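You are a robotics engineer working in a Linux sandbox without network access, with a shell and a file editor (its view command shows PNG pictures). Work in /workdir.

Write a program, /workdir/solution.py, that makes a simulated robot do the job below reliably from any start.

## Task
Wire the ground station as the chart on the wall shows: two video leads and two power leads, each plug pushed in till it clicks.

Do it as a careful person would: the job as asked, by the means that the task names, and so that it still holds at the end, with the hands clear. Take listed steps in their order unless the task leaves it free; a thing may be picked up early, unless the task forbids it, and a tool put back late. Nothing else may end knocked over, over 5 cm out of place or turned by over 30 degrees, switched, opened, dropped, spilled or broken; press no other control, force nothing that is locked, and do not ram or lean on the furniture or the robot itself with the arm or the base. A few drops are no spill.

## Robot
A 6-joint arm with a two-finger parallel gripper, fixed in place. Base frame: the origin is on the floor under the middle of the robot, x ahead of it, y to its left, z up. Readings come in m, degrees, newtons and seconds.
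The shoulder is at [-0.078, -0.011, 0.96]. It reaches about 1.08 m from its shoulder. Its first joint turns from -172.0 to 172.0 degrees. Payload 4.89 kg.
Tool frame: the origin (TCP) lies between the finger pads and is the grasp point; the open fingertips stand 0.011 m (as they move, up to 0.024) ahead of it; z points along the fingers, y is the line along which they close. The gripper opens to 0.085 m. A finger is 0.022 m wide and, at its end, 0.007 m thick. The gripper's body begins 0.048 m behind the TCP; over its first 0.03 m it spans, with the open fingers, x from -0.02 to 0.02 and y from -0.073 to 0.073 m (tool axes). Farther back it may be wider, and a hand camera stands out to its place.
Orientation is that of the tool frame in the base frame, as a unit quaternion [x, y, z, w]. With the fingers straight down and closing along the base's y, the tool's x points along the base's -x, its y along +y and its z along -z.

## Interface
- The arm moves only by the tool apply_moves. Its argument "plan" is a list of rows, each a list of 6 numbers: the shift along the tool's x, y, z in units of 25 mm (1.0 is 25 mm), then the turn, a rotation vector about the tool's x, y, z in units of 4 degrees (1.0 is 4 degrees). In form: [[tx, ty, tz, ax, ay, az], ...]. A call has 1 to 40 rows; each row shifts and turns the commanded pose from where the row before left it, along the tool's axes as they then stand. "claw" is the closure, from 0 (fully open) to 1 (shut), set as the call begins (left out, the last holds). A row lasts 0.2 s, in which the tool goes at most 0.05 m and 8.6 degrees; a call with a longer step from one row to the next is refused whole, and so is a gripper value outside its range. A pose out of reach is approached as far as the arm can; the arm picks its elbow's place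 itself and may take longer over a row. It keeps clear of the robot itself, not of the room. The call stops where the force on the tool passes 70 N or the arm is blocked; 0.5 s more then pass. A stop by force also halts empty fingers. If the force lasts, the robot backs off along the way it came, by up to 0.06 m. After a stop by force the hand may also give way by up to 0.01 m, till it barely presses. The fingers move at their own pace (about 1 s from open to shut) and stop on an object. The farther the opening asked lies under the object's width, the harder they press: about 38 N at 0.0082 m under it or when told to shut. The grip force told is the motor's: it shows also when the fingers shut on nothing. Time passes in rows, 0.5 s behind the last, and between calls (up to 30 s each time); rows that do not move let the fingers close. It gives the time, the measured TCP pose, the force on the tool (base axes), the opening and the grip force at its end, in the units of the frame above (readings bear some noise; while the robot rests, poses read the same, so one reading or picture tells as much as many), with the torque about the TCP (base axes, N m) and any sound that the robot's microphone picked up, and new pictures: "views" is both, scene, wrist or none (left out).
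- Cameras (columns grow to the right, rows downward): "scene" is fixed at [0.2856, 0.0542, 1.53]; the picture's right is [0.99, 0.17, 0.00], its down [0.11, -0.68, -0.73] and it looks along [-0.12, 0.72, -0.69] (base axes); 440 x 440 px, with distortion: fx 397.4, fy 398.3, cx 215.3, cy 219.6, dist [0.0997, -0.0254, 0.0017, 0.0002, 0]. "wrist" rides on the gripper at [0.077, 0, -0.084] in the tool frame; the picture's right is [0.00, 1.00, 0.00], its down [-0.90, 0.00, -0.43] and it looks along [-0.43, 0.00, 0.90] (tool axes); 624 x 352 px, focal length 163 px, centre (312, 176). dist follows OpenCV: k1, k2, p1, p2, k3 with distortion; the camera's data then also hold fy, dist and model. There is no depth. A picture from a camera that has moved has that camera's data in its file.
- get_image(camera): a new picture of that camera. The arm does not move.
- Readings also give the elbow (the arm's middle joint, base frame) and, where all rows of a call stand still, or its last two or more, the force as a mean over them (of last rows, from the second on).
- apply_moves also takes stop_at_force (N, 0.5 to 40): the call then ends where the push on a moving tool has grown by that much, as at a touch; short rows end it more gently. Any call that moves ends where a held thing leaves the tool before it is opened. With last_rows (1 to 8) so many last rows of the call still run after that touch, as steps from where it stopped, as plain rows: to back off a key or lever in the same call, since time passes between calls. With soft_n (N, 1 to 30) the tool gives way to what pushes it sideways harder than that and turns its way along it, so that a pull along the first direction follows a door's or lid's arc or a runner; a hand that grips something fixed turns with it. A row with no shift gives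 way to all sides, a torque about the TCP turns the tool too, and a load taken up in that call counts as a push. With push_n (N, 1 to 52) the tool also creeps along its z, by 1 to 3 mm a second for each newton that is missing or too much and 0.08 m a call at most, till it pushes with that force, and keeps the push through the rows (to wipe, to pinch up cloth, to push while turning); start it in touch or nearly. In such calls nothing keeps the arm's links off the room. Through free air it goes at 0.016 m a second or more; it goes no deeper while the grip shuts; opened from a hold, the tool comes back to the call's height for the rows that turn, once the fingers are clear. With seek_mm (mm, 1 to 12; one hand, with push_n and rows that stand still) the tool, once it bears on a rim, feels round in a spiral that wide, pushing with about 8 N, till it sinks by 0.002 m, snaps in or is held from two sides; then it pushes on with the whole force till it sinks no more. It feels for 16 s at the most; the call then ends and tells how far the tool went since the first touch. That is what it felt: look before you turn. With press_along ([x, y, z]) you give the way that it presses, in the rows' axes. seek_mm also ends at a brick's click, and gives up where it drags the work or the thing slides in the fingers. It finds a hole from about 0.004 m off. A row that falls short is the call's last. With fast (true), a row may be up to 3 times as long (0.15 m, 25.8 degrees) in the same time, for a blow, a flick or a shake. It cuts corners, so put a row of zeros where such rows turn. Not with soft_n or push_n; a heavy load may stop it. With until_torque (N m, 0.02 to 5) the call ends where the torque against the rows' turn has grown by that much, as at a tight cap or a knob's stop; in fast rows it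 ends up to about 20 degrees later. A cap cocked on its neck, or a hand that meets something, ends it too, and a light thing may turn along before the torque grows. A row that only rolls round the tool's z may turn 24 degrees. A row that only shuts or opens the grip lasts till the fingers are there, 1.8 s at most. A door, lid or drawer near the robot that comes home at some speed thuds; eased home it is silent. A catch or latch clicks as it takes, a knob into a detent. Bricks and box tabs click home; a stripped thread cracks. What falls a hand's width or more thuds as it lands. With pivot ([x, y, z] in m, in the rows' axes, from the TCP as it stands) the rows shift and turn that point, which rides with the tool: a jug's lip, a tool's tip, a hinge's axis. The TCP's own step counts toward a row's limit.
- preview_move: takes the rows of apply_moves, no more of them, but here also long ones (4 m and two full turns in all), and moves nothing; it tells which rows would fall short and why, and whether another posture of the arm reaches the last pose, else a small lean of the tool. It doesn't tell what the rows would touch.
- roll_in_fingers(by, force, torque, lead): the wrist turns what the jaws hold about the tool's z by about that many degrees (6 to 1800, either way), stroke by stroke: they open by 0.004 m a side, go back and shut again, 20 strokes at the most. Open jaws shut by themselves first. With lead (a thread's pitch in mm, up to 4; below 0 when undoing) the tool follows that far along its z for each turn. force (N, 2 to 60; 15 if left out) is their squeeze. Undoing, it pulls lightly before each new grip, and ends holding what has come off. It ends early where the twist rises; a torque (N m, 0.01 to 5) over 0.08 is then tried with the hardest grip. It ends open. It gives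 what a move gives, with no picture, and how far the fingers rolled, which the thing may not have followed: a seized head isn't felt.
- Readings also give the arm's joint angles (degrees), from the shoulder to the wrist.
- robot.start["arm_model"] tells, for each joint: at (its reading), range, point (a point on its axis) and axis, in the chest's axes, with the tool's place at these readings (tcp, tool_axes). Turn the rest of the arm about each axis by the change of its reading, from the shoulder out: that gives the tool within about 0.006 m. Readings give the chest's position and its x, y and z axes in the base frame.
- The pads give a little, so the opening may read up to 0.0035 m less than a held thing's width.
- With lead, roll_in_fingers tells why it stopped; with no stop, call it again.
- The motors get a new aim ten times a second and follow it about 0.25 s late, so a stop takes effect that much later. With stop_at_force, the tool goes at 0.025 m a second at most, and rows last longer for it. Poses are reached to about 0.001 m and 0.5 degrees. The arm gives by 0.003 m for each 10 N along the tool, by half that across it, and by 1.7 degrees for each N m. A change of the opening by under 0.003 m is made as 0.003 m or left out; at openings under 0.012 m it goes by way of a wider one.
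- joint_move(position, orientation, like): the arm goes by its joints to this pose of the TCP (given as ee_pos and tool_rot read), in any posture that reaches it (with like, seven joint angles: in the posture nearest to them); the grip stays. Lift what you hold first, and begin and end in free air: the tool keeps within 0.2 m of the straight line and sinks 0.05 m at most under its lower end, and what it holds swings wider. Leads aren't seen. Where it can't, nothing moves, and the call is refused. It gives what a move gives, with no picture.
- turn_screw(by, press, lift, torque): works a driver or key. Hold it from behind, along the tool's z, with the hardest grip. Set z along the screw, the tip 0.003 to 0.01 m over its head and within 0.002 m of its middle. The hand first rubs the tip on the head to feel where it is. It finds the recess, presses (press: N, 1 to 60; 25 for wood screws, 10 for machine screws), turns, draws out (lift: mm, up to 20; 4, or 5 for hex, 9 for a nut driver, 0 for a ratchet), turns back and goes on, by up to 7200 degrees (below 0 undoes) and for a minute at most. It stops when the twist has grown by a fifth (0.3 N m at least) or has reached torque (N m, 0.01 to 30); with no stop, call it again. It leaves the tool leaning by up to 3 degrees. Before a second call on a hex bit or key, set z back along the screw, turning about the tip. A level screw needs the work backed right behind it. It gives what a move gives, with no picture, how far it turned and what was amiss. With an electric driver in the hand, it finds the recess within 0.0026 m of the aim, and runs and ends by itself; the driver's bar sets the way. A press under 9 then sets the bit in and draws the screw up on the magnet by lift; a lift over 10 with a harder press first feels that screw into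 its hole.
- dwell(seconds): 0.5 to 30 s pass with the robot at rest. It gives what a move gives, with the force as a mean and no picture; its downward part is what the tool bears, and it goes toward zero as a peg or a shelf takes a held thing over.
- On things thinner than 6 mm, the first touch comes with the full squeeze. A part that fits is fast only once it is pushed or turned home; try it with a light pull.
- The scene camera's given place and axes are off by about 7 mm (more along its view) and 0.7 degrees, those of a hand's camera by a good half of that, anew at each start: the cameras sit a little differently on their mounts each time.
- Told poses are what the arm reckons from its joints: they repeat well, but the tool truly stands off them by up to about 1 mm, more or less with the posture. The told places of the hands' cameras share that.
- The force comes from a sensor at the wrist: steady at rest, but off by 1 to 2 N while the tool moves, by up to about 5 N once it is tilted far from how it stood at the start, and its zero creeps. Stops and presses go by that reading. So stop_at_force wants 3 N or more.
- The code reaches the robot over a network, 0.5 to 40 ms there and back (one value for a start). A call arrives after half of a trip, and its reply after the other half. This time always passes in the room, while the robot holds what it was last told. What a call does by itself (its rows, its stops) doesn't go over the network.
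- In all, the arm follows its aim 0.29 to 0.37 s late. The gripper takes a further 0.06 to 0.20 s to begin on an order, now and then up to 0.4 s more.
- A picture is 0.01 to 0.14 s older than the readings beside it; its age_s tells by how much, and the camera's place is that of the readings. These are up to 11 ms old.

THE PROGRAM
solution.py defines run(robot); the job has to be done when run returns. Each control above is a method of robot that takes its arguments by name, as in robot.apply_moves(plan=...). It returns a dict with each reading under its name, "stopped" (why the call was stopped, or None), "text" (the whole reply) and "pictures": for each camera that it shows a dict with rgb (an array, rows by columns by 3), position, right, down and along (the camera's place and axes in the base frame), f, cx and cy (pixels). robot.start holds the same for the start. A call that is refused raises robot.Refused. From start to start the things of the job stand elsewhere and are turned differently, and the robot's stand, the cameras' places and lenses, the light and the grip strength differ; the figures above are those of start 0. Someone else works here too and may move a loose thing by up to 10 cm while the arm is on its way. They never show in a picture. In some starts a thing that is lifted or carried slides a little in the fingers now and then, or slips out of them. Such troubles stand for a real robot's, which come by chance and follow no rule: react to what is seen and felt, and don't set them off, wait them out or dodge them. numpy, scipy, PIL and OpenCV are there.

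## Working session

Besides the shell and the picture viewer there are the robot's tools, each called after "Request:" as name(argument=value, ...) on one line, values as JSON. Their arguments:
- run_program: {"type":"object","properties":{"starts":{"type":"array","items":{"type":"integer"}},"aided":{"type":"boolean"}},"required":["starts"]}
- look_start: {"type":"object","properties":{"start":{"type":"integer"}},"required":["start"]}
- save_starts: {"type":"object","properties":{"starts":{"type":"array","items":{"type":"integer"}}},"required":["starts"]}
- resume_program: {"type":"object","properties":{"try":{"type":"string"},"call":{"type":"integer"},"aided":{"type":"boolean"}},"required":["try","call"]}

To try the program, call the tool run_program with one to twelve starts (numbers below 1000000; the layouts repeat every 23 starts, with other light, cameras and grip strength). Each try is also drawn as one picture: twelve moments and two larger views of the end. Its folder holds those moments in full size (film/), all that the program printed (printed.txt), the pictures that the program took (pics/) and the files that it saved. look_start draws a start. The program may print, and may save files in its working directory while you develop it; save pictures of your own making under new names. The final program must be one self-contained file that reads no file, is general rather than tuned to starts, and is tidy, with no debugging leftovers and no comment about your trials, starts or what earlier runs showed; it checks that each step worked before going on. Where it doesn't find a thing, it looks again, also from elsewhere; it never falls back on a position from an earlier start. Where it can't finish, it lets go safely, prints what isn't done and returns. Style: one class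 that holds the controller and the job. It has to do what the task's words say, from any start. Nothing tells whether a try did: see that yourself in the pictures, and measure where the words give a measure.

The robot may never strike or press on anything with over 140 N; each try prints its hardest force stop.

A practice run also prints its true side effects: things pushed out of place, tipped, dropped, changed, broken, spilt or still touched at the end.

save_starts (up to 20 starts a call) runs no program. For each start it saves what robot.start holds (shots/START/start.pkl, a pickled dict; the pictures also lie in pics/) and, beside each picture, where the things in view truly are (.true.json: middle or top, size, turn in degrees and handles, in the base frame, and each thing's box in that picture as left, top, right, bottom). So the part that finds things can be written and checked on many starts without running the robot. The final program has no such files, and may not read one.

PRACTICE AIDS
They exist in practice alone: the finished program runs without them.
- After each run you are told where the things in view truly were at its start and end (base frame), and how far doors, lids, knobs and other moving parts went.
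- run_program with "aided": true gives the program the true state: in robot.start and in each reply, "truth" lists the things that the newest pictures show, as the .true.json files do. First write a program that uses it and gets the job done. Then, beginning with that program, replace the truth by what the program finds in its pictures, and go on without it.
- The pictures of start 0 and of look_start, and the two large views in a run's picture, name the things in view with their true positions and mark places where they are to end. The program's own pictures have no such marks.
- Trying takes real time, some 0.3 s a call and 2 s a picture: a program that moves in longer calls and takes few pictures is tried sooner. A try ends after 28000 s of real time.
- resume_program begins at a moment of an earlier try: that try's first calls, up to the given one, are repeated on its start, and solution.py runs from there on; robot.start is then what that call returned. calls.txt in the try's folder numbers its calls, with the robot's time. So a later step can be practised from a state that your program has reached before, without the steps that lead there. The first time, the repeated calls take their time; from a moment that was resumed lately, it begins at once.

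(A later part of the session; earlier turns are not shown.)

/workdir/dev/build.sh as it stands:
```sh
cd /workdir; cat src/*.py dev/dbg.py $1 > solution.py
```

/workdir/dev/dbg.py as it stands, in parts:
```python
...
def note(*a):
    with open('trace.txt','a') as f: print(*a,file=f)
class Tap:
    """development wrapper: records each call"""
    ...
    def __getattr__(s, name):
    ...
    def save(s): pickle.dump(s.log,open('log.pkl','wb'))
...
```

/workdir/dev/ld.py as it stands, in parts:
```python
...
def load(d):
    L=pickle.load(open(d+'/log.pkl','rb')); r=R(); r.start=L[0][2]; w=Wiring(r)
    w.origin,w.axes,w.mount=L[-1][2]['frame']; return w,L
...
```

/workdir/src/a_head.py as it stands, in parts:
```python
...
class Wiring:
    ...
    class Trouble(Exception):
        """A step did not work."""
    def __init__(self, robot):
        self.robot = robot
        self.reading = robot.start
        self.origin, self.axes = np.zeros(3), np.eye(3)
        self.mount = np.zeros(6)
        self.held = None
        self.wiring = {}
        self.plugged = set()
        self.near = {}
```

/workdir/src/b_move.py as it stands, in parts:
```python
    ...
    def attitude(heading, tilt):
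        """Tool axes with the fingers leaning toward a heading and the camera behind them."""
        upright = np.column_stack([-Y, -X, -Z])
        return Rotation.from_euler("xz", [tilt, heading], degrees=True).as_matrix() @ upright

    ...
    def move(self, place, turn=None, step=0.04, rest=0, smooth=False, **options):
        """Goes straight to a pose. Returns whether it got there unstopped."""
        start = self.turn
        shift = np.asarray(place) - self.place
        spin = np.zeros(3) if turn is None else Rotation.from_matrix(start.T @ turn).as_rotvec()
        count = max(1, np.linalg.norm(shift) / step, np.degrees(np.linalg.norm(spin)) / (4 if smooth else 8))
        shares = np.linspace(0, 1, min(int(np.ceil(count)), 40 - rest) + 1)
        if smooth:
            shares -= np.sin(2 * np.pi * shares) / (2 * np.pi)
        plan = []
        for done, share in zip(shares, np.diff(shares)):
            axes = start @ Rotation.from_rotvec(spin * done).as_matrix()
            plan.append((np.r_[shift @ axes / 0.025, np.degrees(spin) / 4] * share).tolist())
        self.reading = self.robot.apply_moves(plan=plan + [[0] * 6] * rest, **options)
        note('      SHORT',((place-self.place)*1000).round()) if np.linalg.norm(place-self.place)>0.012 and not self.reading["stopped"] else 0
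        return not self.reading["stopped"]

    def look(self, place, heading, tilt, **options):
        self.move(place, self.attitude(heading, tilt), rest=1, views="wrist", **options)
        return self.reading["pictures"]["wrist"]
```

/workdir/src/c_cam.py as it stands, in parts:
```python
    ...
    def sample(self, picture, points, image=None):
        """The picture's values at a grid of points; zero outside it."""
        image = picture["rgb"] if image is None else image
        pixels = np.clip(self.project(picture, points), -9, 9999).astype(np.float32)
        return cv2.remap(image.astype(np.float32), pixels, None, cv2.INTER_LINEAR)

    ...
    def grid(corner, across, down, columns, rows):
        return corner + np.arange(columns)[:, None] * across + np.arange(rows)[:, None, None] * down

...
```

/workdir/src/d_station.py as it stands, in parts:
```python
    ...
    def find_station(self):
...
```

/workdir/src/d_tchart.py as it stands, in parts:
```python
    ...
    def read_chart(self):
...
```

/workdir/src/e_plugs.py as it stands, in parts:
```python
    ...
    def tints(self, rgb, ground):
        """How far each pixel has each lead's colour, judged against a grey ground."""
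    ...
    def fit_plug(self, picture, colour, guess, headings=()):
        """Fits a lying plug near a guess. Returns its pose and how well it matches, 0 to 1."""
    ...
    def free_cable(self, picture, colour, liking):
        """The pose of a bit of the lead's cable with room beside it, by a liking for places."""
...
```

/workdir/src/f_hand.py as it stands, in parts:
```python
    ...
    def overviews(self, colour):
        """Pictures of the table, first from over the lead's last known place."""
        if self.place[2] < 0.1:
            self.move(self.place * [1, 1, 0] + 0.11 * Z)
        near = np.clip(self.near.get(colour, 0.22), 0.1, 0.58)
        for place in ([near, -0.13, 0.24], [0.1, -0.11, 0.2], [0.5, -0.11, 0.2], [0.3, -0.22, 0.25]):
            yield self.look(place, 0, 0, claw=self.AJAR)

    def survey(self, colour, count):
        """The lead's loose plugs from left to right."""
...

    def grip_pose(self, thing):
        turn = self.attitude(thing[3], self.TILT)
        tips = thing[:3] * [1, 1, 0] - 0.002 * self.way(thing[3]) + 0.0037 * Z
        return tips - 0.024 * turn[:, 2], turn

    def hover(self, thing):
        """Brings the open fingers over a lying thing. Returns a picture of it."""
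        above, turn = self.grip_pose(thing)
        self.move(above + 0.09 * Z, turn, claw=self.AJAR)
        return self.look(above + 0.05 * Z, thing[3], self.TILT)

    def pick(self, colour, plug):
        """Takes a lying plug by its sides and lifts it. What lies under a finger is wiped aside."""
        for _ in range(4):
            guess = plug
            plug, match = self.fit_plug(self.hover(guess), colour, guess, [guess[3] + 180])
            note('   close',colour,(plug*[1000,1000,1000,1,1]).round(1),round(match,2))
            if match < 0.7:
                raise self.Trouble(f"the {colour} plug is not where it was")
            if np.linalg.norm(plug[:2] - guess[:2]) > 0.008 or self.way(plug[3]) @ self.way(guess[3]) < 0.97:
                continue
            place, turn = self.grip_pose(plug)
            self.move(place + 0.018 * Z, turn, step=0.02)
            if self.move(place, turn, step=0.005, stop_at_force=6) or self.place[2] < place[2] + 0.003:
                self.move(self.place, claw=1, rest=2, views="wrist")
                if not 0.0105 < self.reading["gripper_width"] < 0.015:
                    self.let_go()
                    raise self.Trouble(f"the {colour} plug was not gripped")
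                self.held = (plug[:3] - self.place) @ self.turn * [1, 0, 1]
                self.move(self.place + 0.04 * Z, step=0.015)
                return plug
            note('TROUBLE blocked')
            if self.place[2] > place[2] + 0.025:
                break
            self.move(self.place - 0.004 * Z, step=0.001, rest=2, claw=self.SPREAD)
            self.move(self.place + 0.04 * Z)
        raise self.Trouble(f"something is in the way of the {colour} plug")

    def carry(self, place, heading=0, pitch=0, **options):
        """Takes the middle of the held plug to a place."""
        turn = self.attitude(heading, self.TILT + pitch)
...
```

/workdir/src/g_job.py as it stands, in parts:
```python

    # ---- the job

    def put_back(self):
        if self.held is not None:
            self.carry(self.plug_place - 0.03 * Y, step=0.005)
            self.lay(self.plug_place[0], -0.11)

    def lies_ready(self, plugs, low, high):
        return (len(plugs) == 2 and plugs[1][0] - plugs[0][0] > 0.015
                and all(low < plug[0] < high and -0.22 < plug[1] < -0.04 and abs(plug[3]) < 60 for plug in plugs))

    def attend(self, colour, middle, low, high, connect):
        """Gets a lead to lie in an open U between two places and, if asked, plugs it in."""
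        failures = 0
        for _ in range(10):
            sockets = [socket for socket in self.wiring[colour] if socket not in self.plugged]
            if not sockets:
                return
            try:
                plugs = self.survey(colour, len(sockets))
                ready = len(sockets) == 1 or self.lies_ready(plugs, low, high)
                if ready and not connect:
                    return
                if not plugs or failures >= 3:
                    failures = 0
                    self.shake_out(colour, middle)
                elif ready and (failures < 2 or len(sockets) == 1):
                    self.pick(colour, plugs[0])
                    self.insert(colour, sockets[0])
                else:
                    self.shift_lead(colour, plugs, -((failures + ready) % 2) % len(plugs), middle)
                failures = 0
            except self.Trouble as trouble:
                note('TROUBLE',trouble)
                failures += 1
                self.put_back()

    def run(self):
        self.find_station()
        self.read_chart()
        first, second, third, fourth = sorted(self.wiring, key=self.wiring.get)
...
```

View /workdir/v/a.png

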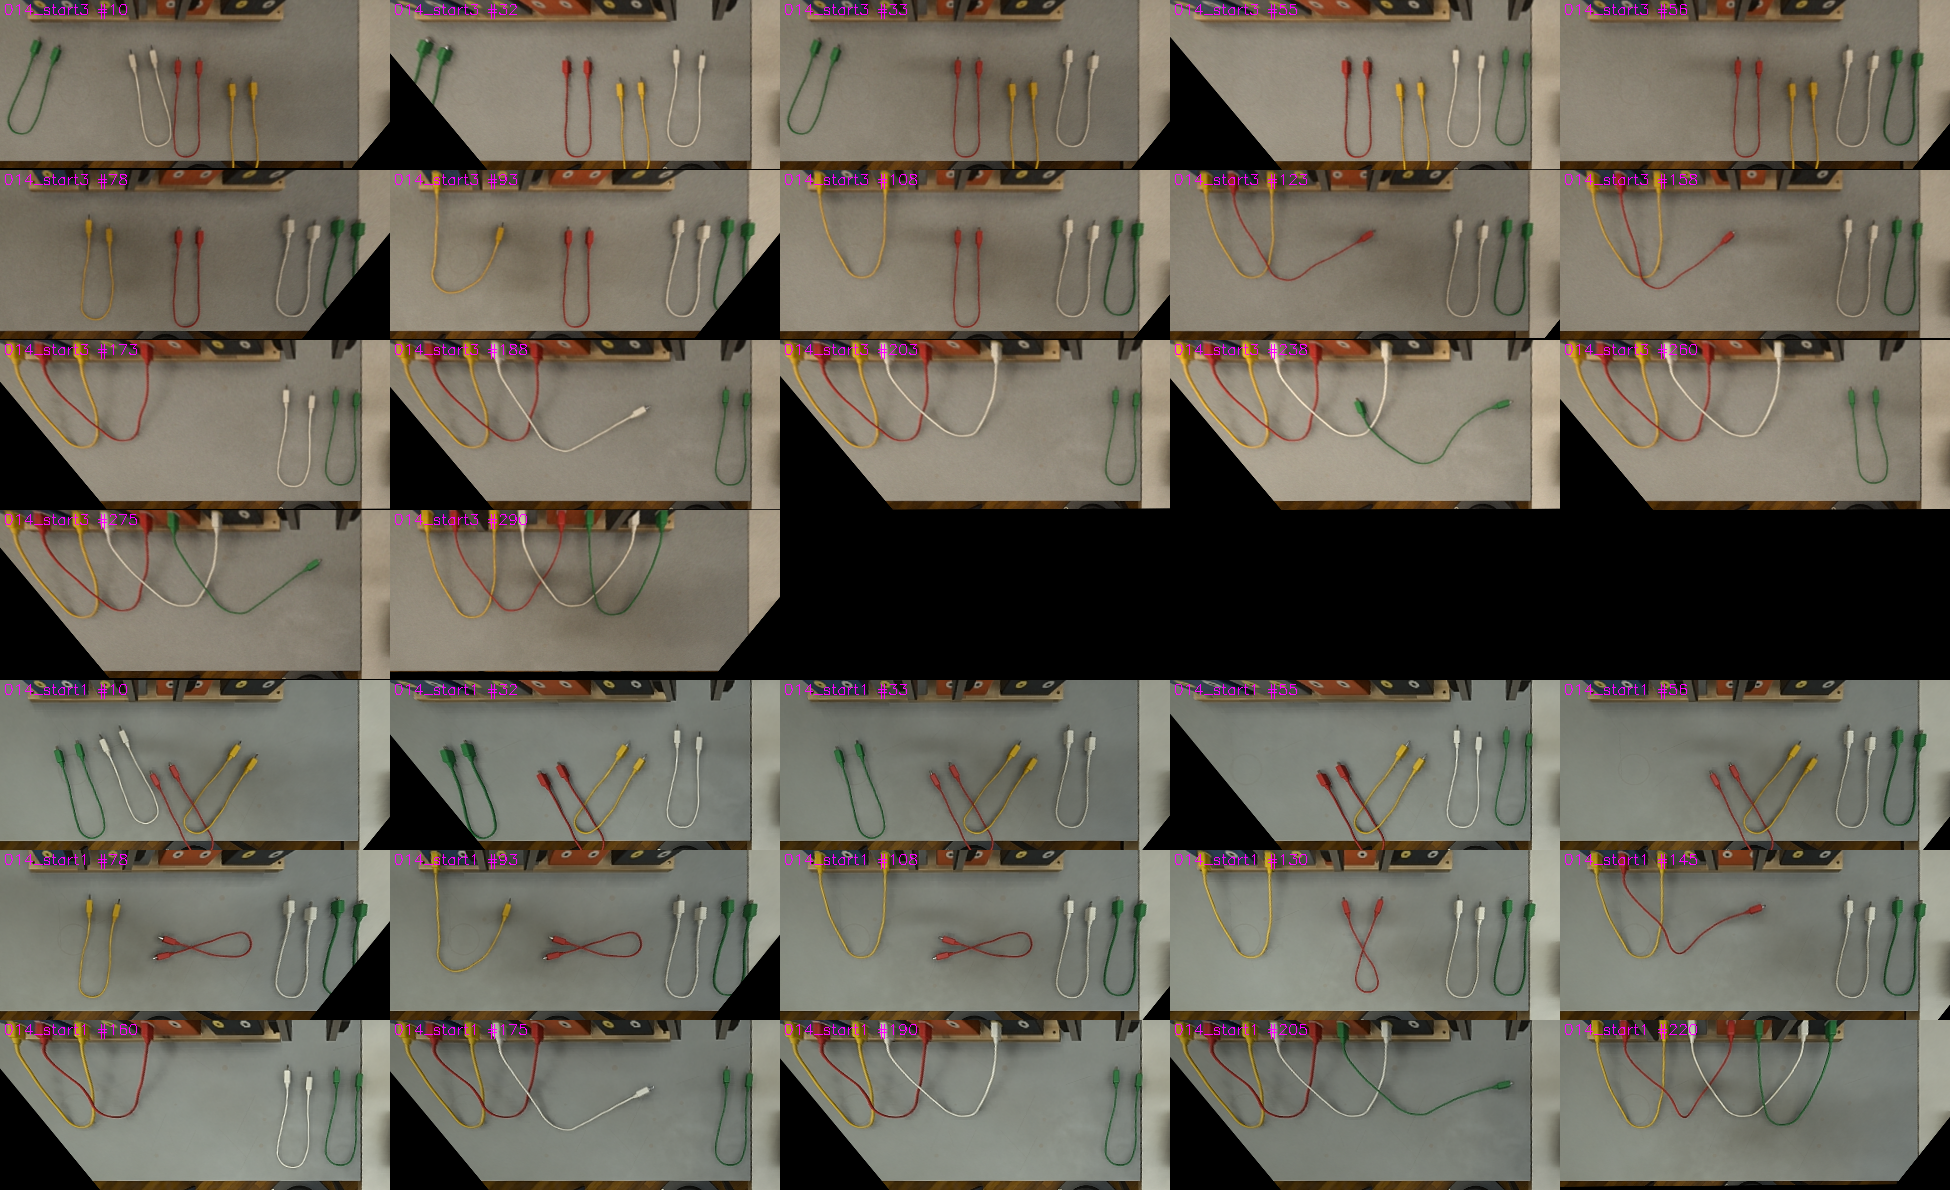

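```bash
cd /workdir && grep -E -A0 "#(12[5-9]|13[0-9]|20[5-9]|21[0-6]) |inhand" runs/014_start3/trace.txt | grep -v "^--" | awk '/#125/{p=1} /#140/{p=0} /#205/{p=1} p' | cut -c1-165 | grep -v "^$" | awk '!s[$0]++' | head -52;  grep -B3 -A3 SHORT runs/014_start8/trace.txt | cut -c1-160; grep SURVEY runs/014_start8/trace.txt | sed 's/array//g' | head -8
```

```text
  #125 apply t=243 p=[ 306.2 -109.5   77.2] hd=-57.1 tilt=12.2 F=[0.8 0.9 0.4] w=25.9 {'views': 'wrist'} 3  
  #126 apply t=244 p=[ 306.5 -108.1   45. ] hd=-57.5 tilt=11.6 F=[0.5 0.9 0.5] w=25.9 {} 2  
  #127 apply t=246 p=[ 306.4 -108.8   27. ] hd=-57.0 tilt=12.1 F=[0.9 0.9 0.9] w=25.9 {'stop_at_force': 6} 4  
  #128 apply t=247 p=[ 306.4 -108.8   26.9] hd=-57.0 tilt=12.1 F=[1.  0.8 0.8] w=12.7 {'claw': 1, 'views': 'wrist'} 3  
  #129 apply t=248 p=[ 306.6 -108.8   67. ] hd=-57.0 tilt=12.1 F=[ 0.4  1.  -0.5] w=12.7 {} 3  
  #130 apply t=251 p=[250.  -81.3 107.4] hd=-0.1 tilt=12.2 F=[ 0.8 -0.2  0.2] w=13.2 {'views': 'wrist'} 8  
      truth red power plug [250.6 -74.4  86.7] inhand [-2.4 -0.6 21.7] held [-3.   0.  21.5] -45.0 90 [0.82, 0.834]
  #131 apply t=252 p=[250.4 -39.1  66.5] hd=0.2 tilt=12.1 F=[ 0.8 -0.6  0.1] w=13.2 {} 4  
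  #132 apply t=253 p=[249.9 -35.7  67.5] hd=-0.3 tilt=11.7 F=[ 0.5 -0.9  0.1] w=13.2 {'views': 'wrist'} 2  
      truth red power plug [250.5 -29.1  46.7] inhand [-2.2 -0.6 21.7] held [-3.   0.  21.5] -45.0 90 [0.78, 0.793]
  #133 apply t=255 p=[250.7 -28.8  66.8] hd=-0.0 tilt=11.8 F=[ 1.6 -3.8  0.3] w=12.7 {'stop_at_force': 12} 6 stopped in row 6: the force on the tool changed by as mu
  #134 apply t=256 p=[249.  -35.5  66.5] hd=0.2 tilt=12.3 F=[ 0.8 -0.6  0.3] w=12.7 {} 2  
  #135 apply t=257 p=[250.7 -38.2  69.8] hd=-0.2 tilt=11.9 F=[ 0.6 -0.2  0.2] w=12.7 {} 1  
  #136 apply t=258 p=[249.1 -35.3  70. ] hd=-0.2 tilt=11.9 F=[ 0.6 -0.7 -0.1] w=12.7 {'views': 'wrist'} 2  
      truth red power plug [249.1 -29.1  48.7] inhand [-1.7  0.  22.1] held [-3.   0.  21.5] -45.0 90 [0.783, 0.796]
  #137 apply t=260 p=[249.5 -30.7  70. ] hd=0.4 tilt=12.0 F=[ 0.6 -1.8  0. ] w=12.7 {'stop_at_force': 12} 6 stopped in row 6: the force on the tool changed by as muc
  #138 apply t=261 p=[249.8 -36.1  70.2] hd=-0.2 tilt=12.3 F=[ 0.8 -0.3  0.2] w=12.7 {} 2  
  #139 apply t=262 p=[250.3 -39.   63.4] hd=-0.2 tilt=11.7 F=[ 0.4 -0.1  0.4] w=12.7 {} 1  
      truth red power plug [250.5 -27.7  43.7] inhand [-2.6 -0.4 21.7] held [-3.   0.  21.5] -45.0 90 [0.777, 0.79]
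      truth red power plug [249.1 -29.1  52.7] inhand [-2.4  0.4 21.7] held [-3.   0.  21.5] -45.0 90 [0.786, 0.799]
      truth red power plug [249.8 -28.4  39.7] inhand [-2.5 -0.1 21.5] held [-3.   0.  21.5] -45.0 90 [0.773, 0.786]
      truth red power plug [249.1 -74.4  86.7] inhand [-2.   0.4 21.2] held [-2.4 -0.  21.2] -45.0 90 [0.82, 0.834]
      truth red power plug [250.5 -29.1  45.7] inhand [-1.8 -0.2 21.6] held [-2.4 -0.  21.2] -45.0 90 [0.779, 0.793]
      truth white video plug [177.  -75.8  86.7] inhand [-5.6 -0.4 21.5] held [-3.3  0.  20.8] -45.0 90 [0.82, 0.833]
      truth white video plug [177.  -30.6  45.7] inhand [-5.1 -0.1 21.8] held [-3.3  0.  20.8] -45.0 90 [0.779, 0.793]
      truth white video plug [385.6 -76.4  86.7] inhand [-3.8 -0.1 22. ] held [-2.8 -0.  21.8] -45.0 88 [0.82, 0.834]
      truth white video plug [384.2 -31.2  46.7] inhand [-3.9  0.2 21.8] held [-2.8 -0.  21.8] -45.0 88 [0.779, 0.794]
  #205 apply t=362 p=[616.2 -91.6  76.7] hd=-2.4 tilt=12.0 F=[ 0.5 -0.8  1.1] w=25.9 {'views': 'wrist'} 2  
  #206 apply t=364 p=[616.9 -92.3  44.8] hd=-2.4 tilt=12.0 F=[ 0.5 -0.1  0.8] w=25.9 {} 2  
  #207 apply t=365 p=[616.2 -91.5  28.5] hd=-1.9 tilt=12.0 F=[ 0.7 -0.4  1.2] w=25.9 {'stop_at_force': 6} 4  
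  #208 apply t=367 p=[616.3 -91.4  27.5] hd=-1.9 tilt=12.0 F=[ 1.1 -0.4  1.4] w=13.2 {'claw': 1, 'views': 'wrist'} 3  
  #209 apply t=368 p=[616.2 -91.5  68.3] hd=-1.9 tilt=12.0 F=[ 0.4 -0.5  0.1] w=13.2 {} 3  
  #210 apply t=371 p=[301.5 -80.6 106.7] hd=-0.1 tilt=12.1 F=[ 1.2 -0.1  0.2] w=12.7 {'views': 'wrist'} 13  
      truth green power plug [301.5 -74.3  85.7] inhand [-1.8  0.1 21.9] held [-2.  -0.  21.9] -45.0 90 [0.819, 0.832]
  #211 apply t=372 p=[302.6 -37.4  67.9] hd=-0.1 tilt=12.1 F=[ 0.1 -0.4  0.7] w=12.7 {} 4  
  #212 apply t=374 p=[302.2 -34.4  67.9] hd=0.3 tilt=12.0 F=[ 0.7 -0.4  0.1] w=12.7 {'views': 'wrist'} 2  
      truth green power plug [302.1 -28.4  46.7] inhand [-1.5  0.1 22. ] held [-2.  -0.  21.9] -45.0 90 [0.78, 0.793]
  #213 apply t=376 p=[302.6 -27.7  67.2] hd=0.0 tilt=11.6 F=[ 2.1 -4.4  0.8] w=12.7 {'stop_at_force': 12} 6 stopped in row 6: the force on the tool changed by as muc
  #214 apply t=377 p=[301.2 -34.7  67.1] hd=-0.0 tilt=12.3 F=[0.8 0.1 0.9] w=12.7 {} 2  
  #215 apply t=378 p=[301.4 -37.6  70.9] hd=0.1 tilt=11.9 F=[ 0.2 -0.1  0.1] w=12.7 {} 1  
  #216 apply t=378 p=[302.6 -34.9  70.8] hd=-0.0 tilt=12.3 F=[ 0.4 -0.4  0.2] w=12.7 {'views': 'wrist'} 2  
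      truth green power plug [302.9 -29.1  49.7] inhand [-1.2 -0.3 21.9] held [-2.  -0.  21.9] -45.0 90 [0.783, 0.796]
      truth green power plug [302.1 -28.4  43.7] inhand [-1.1 -0.4 21.6] held [-2.  -0.  21.9] -45.0 89 [0.777, 0.79]
      truth green power plug [302.1 -28.4  52.7] inhand [-1.5 -0.1 21.9] held [-2.  -0.  21.9] -45.0 90 [0.786, 0.799]
      truth green power plug [302.1 -28.4  40.7] inhand [-0.7 -0.4 22.2] held [-2.  -0.  21.9] -45.0 90 [0.775, 0.788]
      truth green power plug [297.9 -87.8 558.7] inhand [-2.9 -0.2 21.7] held [-3.4 -0.  21.4] -45.0 138 [1.277, 1.321]
      truth green power plug [ 573.  -126.5   78.7] inhand [-2.6  0.6 22. ] held [-3.4 -0.  21.4] -45.0 90 [0.813, 0.826]
      truth green power plug [301.5 -75.7  85.7] inhand [-1.2  0.  22.5] held [-2.   0.  22.4] -45.0 90 [0.82, 0.833]
      truth green power plug [302.9 -29.1  46.7] inhand [-1.2 -0.7 22.3] held [-2.   0.  22.4] -45.0 90 [0.78, 0.793]
      truth green power plug [435.8 -74.3  86.7] inhand [-2.1  0.5 21.4] held [-2.6 -0.  21.6] -45.0 89 [0.82, 0.834]
      truth green power plug [437.2 -29.   46.7] inhand [-1.6 -0.2 21.6] held [-2.6 -0.  21.6] -45.0 89 [0.78, 0.794]
  #62 apply t=139 p=[ 405.1 -152.3   66.8] hd=-7.2 tilt=11.7 F=[ 0.4 -0.5 -0.4] w=12.9 {} 3  
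  #63 apply t=142 p=[ 419.3 -239.8  214.9] hd=-7.1 tilt=22.2 F=[ 0.1  0.8 -1. ] w=12.9 {} 9  
  #64 apply t=143 p=[ 424.4 -227.1  238.5] hd=-6.0 tilt=27.3 F=[0.2 0.4 0.1] w=12.9 {} 10  
      SHORT [ 29.  77. 149.]
  #65 apply t=144 p=[ 424.3 -227.1  238.4] hd=-6.0 tilt=27.3 F=[0.1 0.4 0.2] w=12.9 {'views': 'wrist'} 29  
      truth yellow video plug [ 426.2 -212.6  222.2] inhand [-5.6 -0.5 21.1] held [-3.4 -0.  21.3] -51.0 105 [0.948, 0.975]
      other [ 464. -153.    6.] 6 90
      SHORT [ 29.  77. 329.]
  #66 apply t=146 p=[ 424.3 -227.1  238.4] hd=-6.0 tilt=27.3 F=[0.2 0.4 0.2] w=12.9 {} 35  
      SHORT [-280.  137.  269.]
  #67 apply t=155 p=[144.3 -36.2 445.4] hd=0.2 tilt=59.9 F=[-0.6  0.4  0.9] w=12.9 {} 40  
  #68 apply t=160 p=[143.6 -33.7 409.2] hd=-0.3 tilt=59.9 F=[-0.1  0.4  0.9] w=12.9 {} 26  
  #69 apply t=162 p=[145.1 -62.9 351.1] hd=0.0 tilt=47.1 F=[ 0.2 -0.2  0.2] w=12.9 {} 6  
SURVEY white [([147., -87., -16.]), ([103., -72., -15.])]
SURVEY white [([512., -85.,   0.]), ([ 561., -100.,   -5.])]
SURVEY green [([ -21., -101.,    6.]), ([ 26., -98.,   5.])]
SURVEY green [([619., -86.,  -0.]), ([663., -93.,  -3.])]
SURVEY yellow [([ 453., -152.,  -14.]), ([ 407., -146.,   -9.])]
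SURVEY yellow [([120., -85.,   4.]), ([ 77., -86.,   1.])]
SURVEY yellow [([121., -82., -13.])]
SURVEY red [([ 256., -155.,   34.]), ([ 294., -129.,   32.])]
```

```bash
cd /workdir && for d in runs/014_*; do echo $d; python3 - $d <<'E'
import re,sys,numpy as np
out=[]
for l in open(sys.argv[1]+'/trace.txt'):
    m=re.search(r'truth (\w+).*inhand \[(.*?)\] held \[(.*?)\] (\S+) (\S+)',l)
    if m:
        d=np.array(m[2].split(),float)-np.array(m[3].split(),float)
        if 'video' in l: d[0]+=2
        if np.abs(d).max()>1.8: out.append((m[1],d.round(1).tolist(),m[4],m[5]))
print(out[:12],len(out))
E
done
```

```text
runs/014_start0
[] 0
runs/014_start1
[('red', [2.7, -0.0, -1.3], '136.0', '140'), ('red', [2.0, -0.2, -0.6], '-66.0', '90')] 2
runs/014_start12
[] 0
runs/014_start13
[('red', [2.2, -0.1, 0.5], '-45.0', '90')] 1
runs/014_start14
[('red', [2.1, 0.3, -0.4], '-45.0', '92')] 1
runs/014_start15
[('red', [1.9, 0.3, 0.9], '-45.0', '90'), ('red', [2.1, 0.3, 0.6], '-46.0', '90')] 2
runs/014_start17
[] 0
runs/014_start18
[] 0
runs/014_start20
[] 0
runs/014_start3
[] 0
runs/014_start5
[] 0
runs/014_start8
[('red', [1.9, -0.2, -0.9], '-45.0', '90')] 1
```

```bash
cd /workdir && python3 - <<'E'
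import pickle,glob,re
L=pickle.load(open('runs/014_start8/log.pkl','rb'))
for i in (63,64,65): print(L[i][2]['joint angles'],[l for l in L[i][2]['text'].split('\n') if 'row' in l or 'short' in l or 'reach' in l][:3], L[i][2]['stopped'])
for d in sorted(glob.glob('runs/014_*')):
    T=open(d+'/trace.txt').read().split('\n'); out=[]
    for i,l in enumerate(T):
        if "'stop_at_force': 12" in l:
            F=re.search(r'F=\[(.*?)\]',l)[1].split(); dep=re.search(r'\[(.*?)\]',T[i+1])[1].split()
            l2=T[i+2]; s=''
            if 'stop_at_force' in l2: s='>%s%s'%(re.search(r'\[(.*?)\]',T[i+3])[1].split()[1],'!' if 'snap' in l2 else '?')
            out.append('%s%s/%.0f%s'%('S' if 'stopped' in l else '',dep[1],-float(F[1]),s))
    print(d[8:],re.findall(r'finger_force: (\S+)',''.join(o['text'] for n,k,o in pickle.load(open(d+'/log.pkl','rb')) if k.get('claw')==1))[-1],' '.join(out))
E
```

```text
[42.9, -16.7, 0.0, 141.9, 147.3, 91.5, 4.7] [] None
[42.0, -18.4, 0.0, 141.8, 150.7, 91.1, 3.0] ["out of reach, approached as far as the arm can: row 2 (row 2: the arm would meet the robot's body; short by 0.012 m and 2.0 degrees)"] None
[42.0, -18.4, 0.0, 141.8, 150.7, 91.1, 3.0] ["out of reach, approached as far as the arm can: row 4 (row 4: the arm would meet the robot's body; short by 0.003 m and 0.0 degrees)"] None
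_start0 37.8 4.6/6>13.8! 4.9/5>14.5! 3.9/8>10.9! 4./9>10.9! 4.7/5>14.5! 5.8/4>15.6! 3.8/8>10.6! 4.5/10>11.2!
_start1 43.8 4.5/6>14.1! 5.1/7>14.6! 3.9/8>10.7! 4.6/8>11.6! 5.1/6>14.6! 5.8/5>16.! 3.8/9>10.5! 4.8/9>11.5!
_start12 31.8 4.9/5>14.5! 6.9/4>14.5! 4.5/8>11.4! 3.4/9>10.4! 5.4/3>14.3! 5.3/6>15.! 4.4/8>10.! 4.8/8>10.7!
_start13 43.1 4.9/6>14.2! 5.1/6>14.5! 4.3/10>11.2! 4.3/10>10.9! 5.2/6>14.8! 5.7/6>15.7! 3.9/9>10.! 4./10>10.7!
_start14 35.5 5.4/6>14.6! 4.8/5>14.6! 3.9/8>10.9! 3.8/6>11.2! 5.4/6>14.8! 5.2/5>15.2! 3.8/9>10.3! 4.6/8>10.5!
_start15 33.0 5.4/7>14.7! 6.7/4>14.1! 4.3/8>11.1! 3.9/8>10.7! 6.7/4>14.2! 5.1/6>14.4! 3.5/11>10.2! 5.1/9>11.!
_start17 32.8 6.3/4>13.7! 5./7>14.1! 4.6/9>10.2! 4.7/10>11.4! 4.8/6>14.3! 5.1/5>15.4! 4.2/12>9.8! 4.9/11>11.8!
_start18 35.9 4.8/6>14.1! 5.2/6>14.7! 3.5/10>10.4! 4.5/9>10.4! 5.2/7>14.1! 5.8/6>15.6! 3.6/8>10.4! 4.3/9>11.1!
_start20 42.9 4.9/6>14.2! 4.8/6>14.1! 4.3/10>10.9! 4.1/10>10.7! 4.2/7>13.5! 5.3/6>15.! 4.2/9>10.! 4.7/9>10.5!
_start3 34.8 4.8/6>13.9! 6.5/4>13.9! 3.6/10>10.5! S2.5/4 S0.8/2 S0.6/4 S0.7/2 S0.5/2 3.5/10>10.3! 6./4>13.9! 5.4/7>14.7! S2.7/4 S2.6/3 S1./2 S0.7/2 S0.6/2 3.3/9>10.4! S3.3/5>10.1!
_start5 43.0 4.7/5>14.2! 5./4>14.6! 5./7>10.9! 4.7/6>11.2! 5./4>15.! 5./4>15.2! 3.2/10>10.3! 4.2/6>11.4!
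_start8 43.9 5.7/3>14.! 5.3/5>14.3! 3.6/7>10.5! 4.5/7>11.4! 4.9/6>14.1! 5.6/4>15.5! 3.7/8>9.7! 4.5/8>11.1!
```

```bash
cd /workdir && python3 - <<'E'
s=open('src/b_move.py').read()
a=s.index("        note('      SHORT'"); b=s.index('    def look(')
s=s[:a]+'''        note('      SHORT',((place-self.place)*1000).round()) if np.linalg.norm(place-self.place)>0.012 and not self.reading["stopped"] else 0
        return not self.reading["stopped"] and np.linalg.norm(place - self.place) < 0.015

'''+s[b:]
s=s.replace("Returns whether it got there unstopped.","Returns whether it got there.")
open('src/b_move.py','w').write(s)

s=open('src/a_head.py').read()
s=s.replace("        self.held = None\n","        self.held = self.taken_from = None\n")
open('src/a_head.py','w').write(s)

s=open('src/e_plugs.py').read()
s+='''
    def filled(self, picture, colour, socket):
        """Whether a plug of a colour shows before a socket."""
        table = self.sample(picture, self.grid(np.array([0, -0.15, 0]), X * 0.005, Y * 0.005, 90, 24))
        ground = np.median(table[table.min(-1) > 22], 0)
        top = self.grid(self.SOCKETS[socket] + [-0.003, -0.027, 0.0065], X * 0.001, Y * 0.001, 7, 12)
        note('   filled',colour,socket,round(float(self.tints(self.sample(picture, top), ground)[colour].mean()),2))
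        return self.tints(self.sample(picture, top), ground)[colour].mean() > 0.25
'''
open('src/e_plugs.py','w').write(s)

s=open('src/f_hand.py').read()
a=s.index('    def grip_pose(')
s=s[:a]+'''    def grip_pose(self, thing):
        turn = self.attitude(thing[3], self.TILT)
        tips = thing[:3] * [1, 1, 0] - 0.002 * self.way(thing[3]) + 0.0037 * Z
        return tips - 0.024 * turn[:, 2], turn

    def in_reach(self, plug):
        """Whether the hand can take a plug without its camera or knuckles meeting the station."""
        way = self.way(plug[3])
        return abs(plug[3]) < 140 and plug[1] + max(0.02 + 0.04 * abs(way[0]), 0.04 - 0.096 * way[1]) < 0

    def hover(self, thing):
        """Brings the open fingers over a lying thing. Returns a picture of it."""
        above, turn = self.grip_pose(thing)
        if not self.move(above + 0.09 * Z, turn, claw=self.AJAR):
            raise self.Trouble("a lead lies out of reach")
        return self.look(above + 0.05 * Z, thing[3], self.TILT)

    def pick(self, colour, plug):
        """Takes a lying plug by its sides and lifts it. What lies under a finger is wiped aside."""
        for _ in range(4):
            guess = plug
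            plug, match = self.fit_plug(self.hover(guess), colour, guess, [guess[3] + 180])
            note('   close',colour,(plug*[1000,1000,1000,1,1]).round(1),round(match,2))
            if match < 0.7 or not self.in_reach(plug):
                raise self.Trouble(f"the {colour} plug is not where it was")
            if np.linalg.norm(plug[:2] - guess[:2]) > 0.008 or self.way(plug[3]) @ self.way(guess[3]) < 0.97:
                continue
            place, turn = self.grip_pose(plug)
            self.move(place, turn, step=0.005, stop_at_force=6)
            if np.linalg.norm(self.place - place) < 0.003:
                self.grip(plug[:3])
                self.taken_from = plug
                self.carry(plug[:3] + 0.04 * Z, plug[3], step=0.015)
                return plug
            note('TROUBLE blocked')
            if np.linalg.norm(self.place - place) > 0.025:
                break
            self.move(self.place - 0.004 * Z, step=0.001, rest=2, claw=self.SPREAD)
            self.move(self.place + 0.04 * Z)
        raise self.Trouble(f"something is in the way of the {colour} plug")

    def grip(self, middle):
        self.move(self.place, claw=1, rest=2)
        if not 0.0105 < self.reading["gripper_width"] < 0.015:
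            self.let_go()
            raise self.Trouble("the plug was not gripped")
        self.held = (middle - self.place) @ self.turn * [1, 0, 1]

    def carry(self, place, heading=0, pitch=0, **options):
        """Takes the middle of the held plug to a place. Returns whether it got there."""
        turn = self.attitude(heading, self.TILT + pitch)
        there = self.move(place - turn @ self.held, turn, **{"step": 0.02, **options})
        if self.reading["gripper_width"] < 0.009:
            self.let_go()
            raise self.Trouble("the plug slipped out of the fingers")
        return there

    def draw(self, *pose, **options):
        """Carries the held plug and its lead along, without tugging at plugs that are in."""
        if self.plugged:
            options["stop_at_force"] = 7
        if not self.carry(*pose, **options):
            raise self.Trouble("the lead could not be drawn along")

    @property
    def plug_place(self):
        return self.place + self.turn @ self.held

    def let_go(self, claw=AJAR):
        self.held = None
        self.move(self.place, claw=claw, rest=2)
        self.move(self.place + 0.014 * self.turn[:, 0] * [1, 1, 0] + 0.02 * Z, step=0.01)
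        self.move(self.place + 0.03 * Z)

    def lay(self, x, y, heading=0):
        self.carry([x, y, self.LYING + 0.0005], heading, step=0.005, stop_at_force=5)
        self.let_go(self.SPREAD)

    def lift_lead(self, plug, other):
        """Peels the held plug's lead off the table, so high that other loops slide off its end."""
        behind = (plug[:3] + other[:3]) / 2 - 0.08 * self.way(plug[3])
        self.draw(np.clip(behind, [0, -0.19, 0.19], [0.7, -0.08, 0.19]), plug[3] / 2)
        above = np.clip(other[:3] + 0.02 * Y, [0.02, -0.12, 0], [0.7, -0.07, 0])
        pitch = np.interp(np.linalg.norm((self.origin + self.axes @ above)[:2]), [0.55, 0.7], [10, 48])
        self.draw(above + 0.38 * Z, 0, pitch)
        self.draw(above + 0.56 * Z, 0, pitch, step=0.012, smooth=True)

    def lower_lead(self, x, other_x):
        """Lands the hanging plug and lays the lead behind it in a U."""
        self.draw([other_x, -0.07, 0.5], 0, 48, step=0.012, smooth=True)
        self.carry([other_x, -0.015, 0.437], 0, 48, step=0.008, smooth=True)
        self.carry([other_x, -0.015, 0.4], 0, 48, step=0.0015)
        self.carry([other_x, -0.045, 0.34], 0, 35, step=0.012)
        self.carry([(x + other_x) / 2, -0.15, 0.19])
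        self.carry([x, -0.125, 0.08])
        self.carry([x, -0.085, 0.03])
        self.lay(x, -0.085)

    def shift_lead(self, colour, plug, plugs, middle):
        """Lifts a lead by one of its plugs and lays it with both plugs about a place."""
        other = max(plugs, key=lambda other: np.linalg.norm(other[:2] - plug[:2]))
        side = 0.034 if (other - plug)[:3] @ self.way(plug[3] + 90) > 0 else -0.034
        self.lift_lead(self.pick(colour, plug), other)
        self.near[colour] = middle
        self.lower_lead(middle + side, middle - side)

    def shake_out(self, colour, middle):
        """Takes a lead by its cable and lays it anew, for when its plugs cannot be taken."""
        anchors = [self.SOCKETS[socket] for socket in self.wiring[colour] if socket in self.plugged]

        def liking(points):
            return 3 * np.linalg.norm(points - anchors[0], axis=-1) if anchors else 3 * points[..., 1]

        found = (self.free_cable(picture, colour, liking) for picture in self.overviews(colour))
        guess = next((cable for cable in found if cable is not None), None)
        cable = None if guess is None else self.free_cable(
            self.hover(guess), colour, lambda points: -20 * np.linalg.norm(points - guess[:3], axis=-1))
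        note('CABLE',guess,cable)
        if cable is None:
            raise self.Trouble(f"the {colour} lead was not found")
        place, turn = self.grip_pose(cable)
        self.move(place + 0.05 * Z, turn)
        self.move(place - 0.003 * Z, turn, step=0.005, stop_at_force=4)
        self.move(self.place + 0.0005 * Z, claw=1, rest=4, views="wrist")
        self.near[colour] = middle
        if anchors:
            way = [(self.place + 0.09 * Z, 12), ([anchors[0][0] + 0.2, -0.22, 0.1], 12)]
        else:
            way = [([max(self.place[0], 0.02), -0.12, 0.3], 20), ([max(self.place[0], 0.02), -0.07, 0.5], 55),
                   ([middle + 0.03, -0.06, 0.44], 55), ([middle - 0.03, -0.22, 0.1], 12)]
        for place, tilt in way:
            if not self.move(place, self.attitude(0, tilt), step=0.01, stop_at_force=5, views="wrist"):
                break
        self.move(self.place * [1, 1, 0] + 0.035 * Z, self.attitude(0, self.TILT), step=0.01, stop_at_force=5)
        self.let_go()

    def insert(self, colour, socket):
        """Feels the held plug's pin into a socket and pushes it home."""
        mouth = self.SOCKETS[socket] - (0.014 + self.PINS[colour]) * Y - 0.0005 * Z
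        self.draw(mouth - 0.05 * Y + 0.04 * Z)
        for aside, rise in ((0, 0), (0, 3), (0, -3), (0, 6), (2.5, 0), (-2.5, 0), (0, -6)):
            aim = mouth + np.array([aside, 0, rise]) / 1000
            self.carry(aim - 0.01 * Y, step=0.015)
            self.carry(aim - 0.005 * Y, rest=1, views="wrist")
            note('   aim err',((self.plug_place-aim)*1000).round(1))
            self.carry(aim + 0.009 * Y, step=0.002, stop_at_force=18)
            note('   depth',((self.plug_place-mouth)*1000).round(1))
            if (self.plug_place - mouth)[1] > 0.003:
                return self.push_home(socket)
            note('TROUBLE missed')
            self.carry(aim - 0.005 * Y, step=0.005)
        raise self.Trouble(f"the {colour} plug does not enter its socket")

    def push_home(self, socket):
        """Pushes the held plug ever harder till it clicks, and lets go of it."""
        forces = [24, 32, 40]
        while "snap" not in str(self.reading.get("heard")):
            if not forces:
                raise self.Trouble("the plug did not click")
            force = forces.pop(0)
            self.carry(self.plug_place * [1, 0, 1] + (force / 3000 - 0.017) * Y, step=0.002, stop_at_force=force)
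            note('   depth',((self.plug_place-self.SOCKETS[socket])*1000).round(1))
        self.plugged.add(socket)
        self.let_go()
'''
open('src/f_hand.py','w').write(s)

open('src/g_job.py','w').write('''
    # ---- the job

    def put_back(self):
        """Lays a plug that is still in the fingers where it was taken from."""
        try:
            if self.held is not None:
                self.carry(self.plug_place - 0.02 * Y, step=0.005, stop_at_force=40)
                self.carry(self.taken_from[:3] + 0.06 * Z, self.taken_from[3], stop_at_force=7)
                self.lay(*self.plug_place[:2], self.taken_from[3])
        except self.Trouble:
            pass

    def open_sockets(self, colour):
        return [socket for socket in self.wiring[colour] if socket not in self.plugged]

    def lies_ready(self, plugs, low, high):
        return (len(plugs) == 2 and plugs[1][0] - plugs[0][0] > 0.015
                and all(low < plug[0] < high and -0.22 < plug[1] and abs(plug[3]) < 60 and self.in_reach(plug)
                        for plug in plugs))

    def attend(self, colour, middle, low, high, connect):
        """Gets a lead to lie in an open U between two places and, if asked, plugs it in."""
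        failures = 0
        for _ in range(12):
            sockets = self.open_sockets(colour)
            if not sockets:
                return
            try:
                plugs = self.survey(colour, len(sockets))
                handy = [plug for plug in plugs if self.in_reach(plug)]
                ready = len(sockets) == 1 or self.lies_ready(plugs, low, high)
                if ready and not connect:
                    return
                if not handy or failures >= 3:
                    failures = 0
                    self.shake_out(colour, middle)
                elif ready and (failures < 2 or len(sockets) == 1):
                    self.pick(colour, handy[0])
                    self.insert(colour, sockets[0])
                else:
                    self.shift_lead(colour, handy[(failures + ready) % len(handy)], plugs, middle)
                failures = 0
            except self.Trouble as trouble:
                note('TROUBLE',trouble)
                failures += 1
                self.put_back()

    def check_sockets(self):
        """Forgets plugs that no longer show in their sockets."""
        pictures = [self.look([x, -0.06, 0.15], 0, 0, claw=self.AJAR) for x in (0.35, 0.09)]
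        for colour, sockets in self.wiring.items():
            for socket in sockets:
                if not self.filled(pictures[socket < 4], colour, socket):
                    note('TROUBLE empty',socket)

    def run(self):
        self.find_station()
        self.read_chart()
        first, second, third, fourth = sorted(self.wiring, key=self.wiring.get)
        for colour, *places in ((third, 0.545, 0.46, 0.62), (fourth, 0.652, 0.57, 0.72),
                                (first, 0.11, 0.02, 0.2), (second, 0.3, 0.18, 0.42)):
            self.attend(colour, *places, connect=False)
        for colour, *places in ((first, 0.11, 0.02, 0.2), (second, 0.3, 0.18, 0.42),
                                (third, 0.44, 0.3, 0.62), (fourth, 0.54, 0.43, 0.72)):
            self.attend(colour, *places, connect=True)
        self.check_sockets()
        self.look([0.22, -0.13, 0.2], 0, 0, claw=0)
        print(sorted(self.plugged))
''')
E
cat > dev/fault.py <<'E'
class Faulty(Tap):
    """opens the fingers in the middle of some moves, to practise the recoveries"""
    def apply_moves(s,**kw):
        f=Tap.__getattr__(s,'apply_moves'); w=s.w; plan=kw['plan']
        length=np.linalg.norm(np.array(plan)[:,:3],axis=1).sum()*0.025
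        if w.held is not None and s.left>0 and kw.get('claw') is None and len(plan)>1 and s.rng.random()<s.rate*(0.02+length):
            s.left-=1; k=int(s.rng.integers(1,len(plan)))
            o=f(**{**kw,'plan':plan[:k]})
            if o['stopped']: return o
            note('FAULT drop at',(((np.array(o['ee_pos'])-w.origin)@w.axes)*1000).round(),'plugged',len(w.plugged))
            f(plan=[[0]*6]*3,claw=0.7)
            return f(**{**kw,'plan':[[0]*6]+plan[k:],'claw':1})
        return f(**kw)
def run(robot):
    t=Faulty(robot); w=Wiring(t); t.w=w
    t.rng=np.random.default_rng(int(robot.start['pictures']['scene']['rgb'].sum())+SEED); t.left=4; t.rate=0.7
    try: w.run()
    finally: t.save()
SEED=0
E
cat > dev/e6.py <<'E'
def run(robot):
    t=Tap(robot); w=Wiring(t); t.w=w
    try:
        w.run()
        for colour,socket in (('green',7),('white',6)):
            seat=w.SOCKETS[socket]-0.014*Y; turn=w.attitude(0,12); place=seat-turn@np.array([-0.0026,0,0.0217])
            w.move(place+0.06*Z-0.01*Y,turn,claw=0.7); w.move(place,step=0.005,stop_at_force=6); w.grip(seat)
            for k in range(9):
                w.reading=t.apply_moves(plan=[[0.0015/0.025,0,0,0,0,0]]+[[0]*6]*2)
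                if k in(2,8): w.reading=t.apply_moves(plan=[[0]*6],views='wrist')
            w.let_go()
        w.check_sockets()
    finally: t.save()
E
sh dev/build.sh dev/e6.py; python3 -c "import solution"
```

```text
(no output)
```

Request:
run_program(starts=[3,8,9,19], aided=true)

```text
start 3: the program ran to its end; ended at 460 s after 227 calls; force stops 0; side effects: none; picture: runs/015_start3/film.png
truly, at the start (base frame, m): yellow video lead middle [0.229, 0.404, 0.743]; yellow video plug middle [0.289, 0.507, 0.746], turned -42.0 degrees; yellow video plug middle [0.324, 0.476, 0.746], turned -42.0 degrees; white video lead middle [0.136, 0.594, 0.743]; white video plug middle [0.181, 0.703, 0.746], turned -33.0 degrees; white video plug middle [0.219, 0.678, 0.746], turned -33.0 degrees; red power lead middle [0.174, 0.528, 0.743]; red power plug middle [0.24, 0.624, 0.746], turned -46.0 degrees; red power plug middle [0.272, 0.59, 0.746], turned -46.0 degrees; green power lead middle [-0.042, 0.806, 0.743]; green power plug middle [0.052, 0.874, 0.746], turned -66.0 degrees; green power plug middle [0.071, 0.832, 0.746], turned -66.0 degrees; address label middle [0.507, 0.125, 0.815], turned -45.0 degrees; label feeder middle [0.534, 0.152, 0.777], turned -45.0 degrees
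truly, at the end (base frame, m): yellow video lead middle [0.082, 0.761, 0.762]; yellow video plug middle [0.117, 0.882, 0.786], turned -45.0 degrees; yellow video plug middle [0.206, 0.794, 0.786], turned -45.0 degrees; white video lead middle [0.227, 0.619, 0.753]; white video plug middle [0.243, 0.757, 0.786], turned -45.0 degrees; white video plug middle [0.379, 0.606, 0.751], turned -74.0 degrees; red power lead middle [0.15, 0.703, 0.764]; red power plug middle [0.153, 0.844, 0.786], turned -45.0 degrees; red power plug middle [0.292, 0.704, 0.786], turned -45.0 degrees; green power lead middle [0.29, 0.545, 0.752]; green power plug middle [0.329, 0.667, 0.786], turned -45.0 degrees; green power plug middle [0.417, 0.566, 0.751], turned -58.0 degrees
[0, 1, 2, 3, 4, 5, 6, 7]

start 8: the program ran to its end; ended at 480 s after 229 calls; force stops 0; side effects: none; picture: runs/015_start8/film.png
truly, at the start (base frame, m): yellow video lead middle [0.23, 0.346, 0.744]; yellow video plug middle [0.312, 0.432, 0.746], turned -53.0 degrees; yellow video plug middle [0.339, 0.394, 0.746], turned -57.0 degrees; white video lead middle [0.056, 0.623, 0.743]; white video plug middle [0.15, 0.695, 0.746], turned -64.0 degrees; white video plug middle [0.17, 0.654, 0.746], turned -64.0 degrees; red power lead middle [0.199, 0.413, 0.743]; red power plug middle [0.197, 0.53, 0.746], turned -11.0 degrees; red power plug middle [0.242, 0.521, 0.746], turned -11.0 degrees; green power lead middle [-0.018, 0.662, 0.743]; green power plug middle [0.041, 0.762, 0.746], turned -42.0 degrees; green power plug middle [0.076, 0.731, 0.746], turned -42.0 degrees
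truly, at the end (base frame, m): yellow video lead middle [0.082, 0.691, 0.761]; yellow video plug middle [0.117, 0.812, 0.786], turned -45.0 degrees; yellow video plug middle [0.206, 0.723, 0.786], turned -45.0 degrees; white video lead middle [0.231, 0.543, 0.753]; white video plug middle [0.243, 0.687, 0.786], turned -45.0 degrees; white video plug middle [0.384, 0.529, 0.751], turned -69.0 degrees; red power lead middle [0.15, 0.632, 0.764]; red power plug middle [0.153, 0.773, 0.786], turned -45.0 degrees; red power plug middle [0.293, 0.633, 0.786], turned -45.0 degrees; green power lead middle [0.292, 0.473, 0.752]; green power plug middle [0.329, 0.597, 0.786], turned -45.0 degrees; green power plug middle [0.419, 0.494, 0.752], turned -55.0 degrees
[0, 1, 2, 3, 4, 5, 6, 7]

start 9: the program ran to its end; ended at 480 s after 228 calls; force stops 0; side effects: none; picture: runs/015_start9/film.png
truly, at the start (base frame, m): yellow video lead middle [0.366, 0.309, 0.743]; yellow video plug middle [0.423, 0.414, 0.746], turned -39.0 degrees; yellow video plug middle [0.458, 0.385, 0.746], turned -39.0 degrees; white video lead middle [0.147, 0.504, 0.744]; white video plug middle [0.228, 0.601, 0.746], turned -46.0 degrees; white video plug middle [0.241, 0.558, 0.746], turned -44.0 degrees; red power lead middle [0.218, 0.466, 0.743]; red power plug middle [0.316, 0.528, 0.746], turned -65.0 degrees; red power plug middle [0.334, 0.486, 0.746], turned -70.0 degrees; green power lead middle [0.104, 0.582, 0.743]; green power plug middle [0.123, 0.696, 0.746], turned -21.0 degrees; green power plug middle [0.166, 0.68, 0.746], turned -21.0 degrees
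truly, at the end (base frame, m): yellow video lead middle [0.153, 0.619, 0.762]; yellow video plug middle [0.188, 0.741, 0.786], turned -45.0 degrees; yellow video plug middle [0.276, 0.653, 0.786], turned -45.0 degrees; white video lead middle [0.302, 0.472, 0.753]; white video plug middle [0.313, 0.616, 0.786], turned -45.0 degrees; white video plug middle [0.454, 0.458, 0.751], turned -68.0 degrees; red power lead middle [0.22, 0.561, 0.764]; red power plug middle [0.223, 0.703, 0.786], turned -45.0 degrees; red power plug middle [0.363, 0.563, 0.786], turned -45.0 degrees; green power lead middle [0.364, 0.401, 0.752]; green power plug middle [0.4, 0.526, 0.786], turned -45.0 degrees; green power plug middle [0.491, 0.422, 0.751], turned -55.0 degrees
[0, 1, 2, 3, 4, 5, 6, 7]

start 19: the program ran to its end; ended at 474 s after 228 calls; force stops 0; side effects: none; picture: runs/015_start19/film.png
truly, at the start (base frame, m): yellow video lead middle [0.311, 0.338, 0.743]; yellow video plug middle [0.399, 0.417, 0.746], turned -59.0 degrees; yellow video plug middle [0.423, 0.378, 0.746], turned -59.0 degrees; white video lead middle [0.081, 0.628, 0.743]; white video plug middle [0.19, 0.673, 0.746], turned -79.0 degrees; white video plug middle [0.199, 0.628, 0.746], turned -79.0 degrees; red power lead middle [0.158, 0.479, 0.743]; red power plug middle [0.263, 0.53, 0.746], turned -76.0 degrees; red power plug middle [0.275, 0.485, 0.746], turned -76.0 degrees; green power lead middle [-0.01, 0.679, 0.743]; green power plug middle [0.079, 0.754, 0.746], turned -61.0 degrees; green power plug middle [0.101, 0.714, 0.746], turned -61.0 degrees
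truly, at the end (base frame, m): yellow video lead middle [0.118, 0.655, 0.762]; yellow video plug middle [0.153, 0.776, 0.786], turned -45.0 degrees; yellow video plug middle [0.241, 0.688, 0.786], turned -45.0 degrees; white video lead middle [0.264, 0.511, 0.753]; white video plug middle [0.278, 0.651, 0.786], turned -45.0 degrees; white video plug middle [0.418, 0.496, 0.751], turned -73.0 degrees; red power lead middle [0.185, 0.597, 0.764]; red power plug middle [0.188, 0.738, 0.786], turned -45.0 degrees; red power plug middle [0.328, 0.598, 0.786], turned -45.0 degrees; green power lead middle [0.328, 0.438, 0.752]; green power plug middle [0.365, 0.561, 0.786], turned -45.0 degrees; green power plug middle [0.455, 0.458, 0.751], turned -56.0 degrees
truly, parts that move: brown carton left top flap turns from 90 (shut) to 0 (open) degrees: 0 at the start, 0 to 0 on the way, 0 at the end
[0, 1, 2, 3, 4, 5, 6, 7]
```

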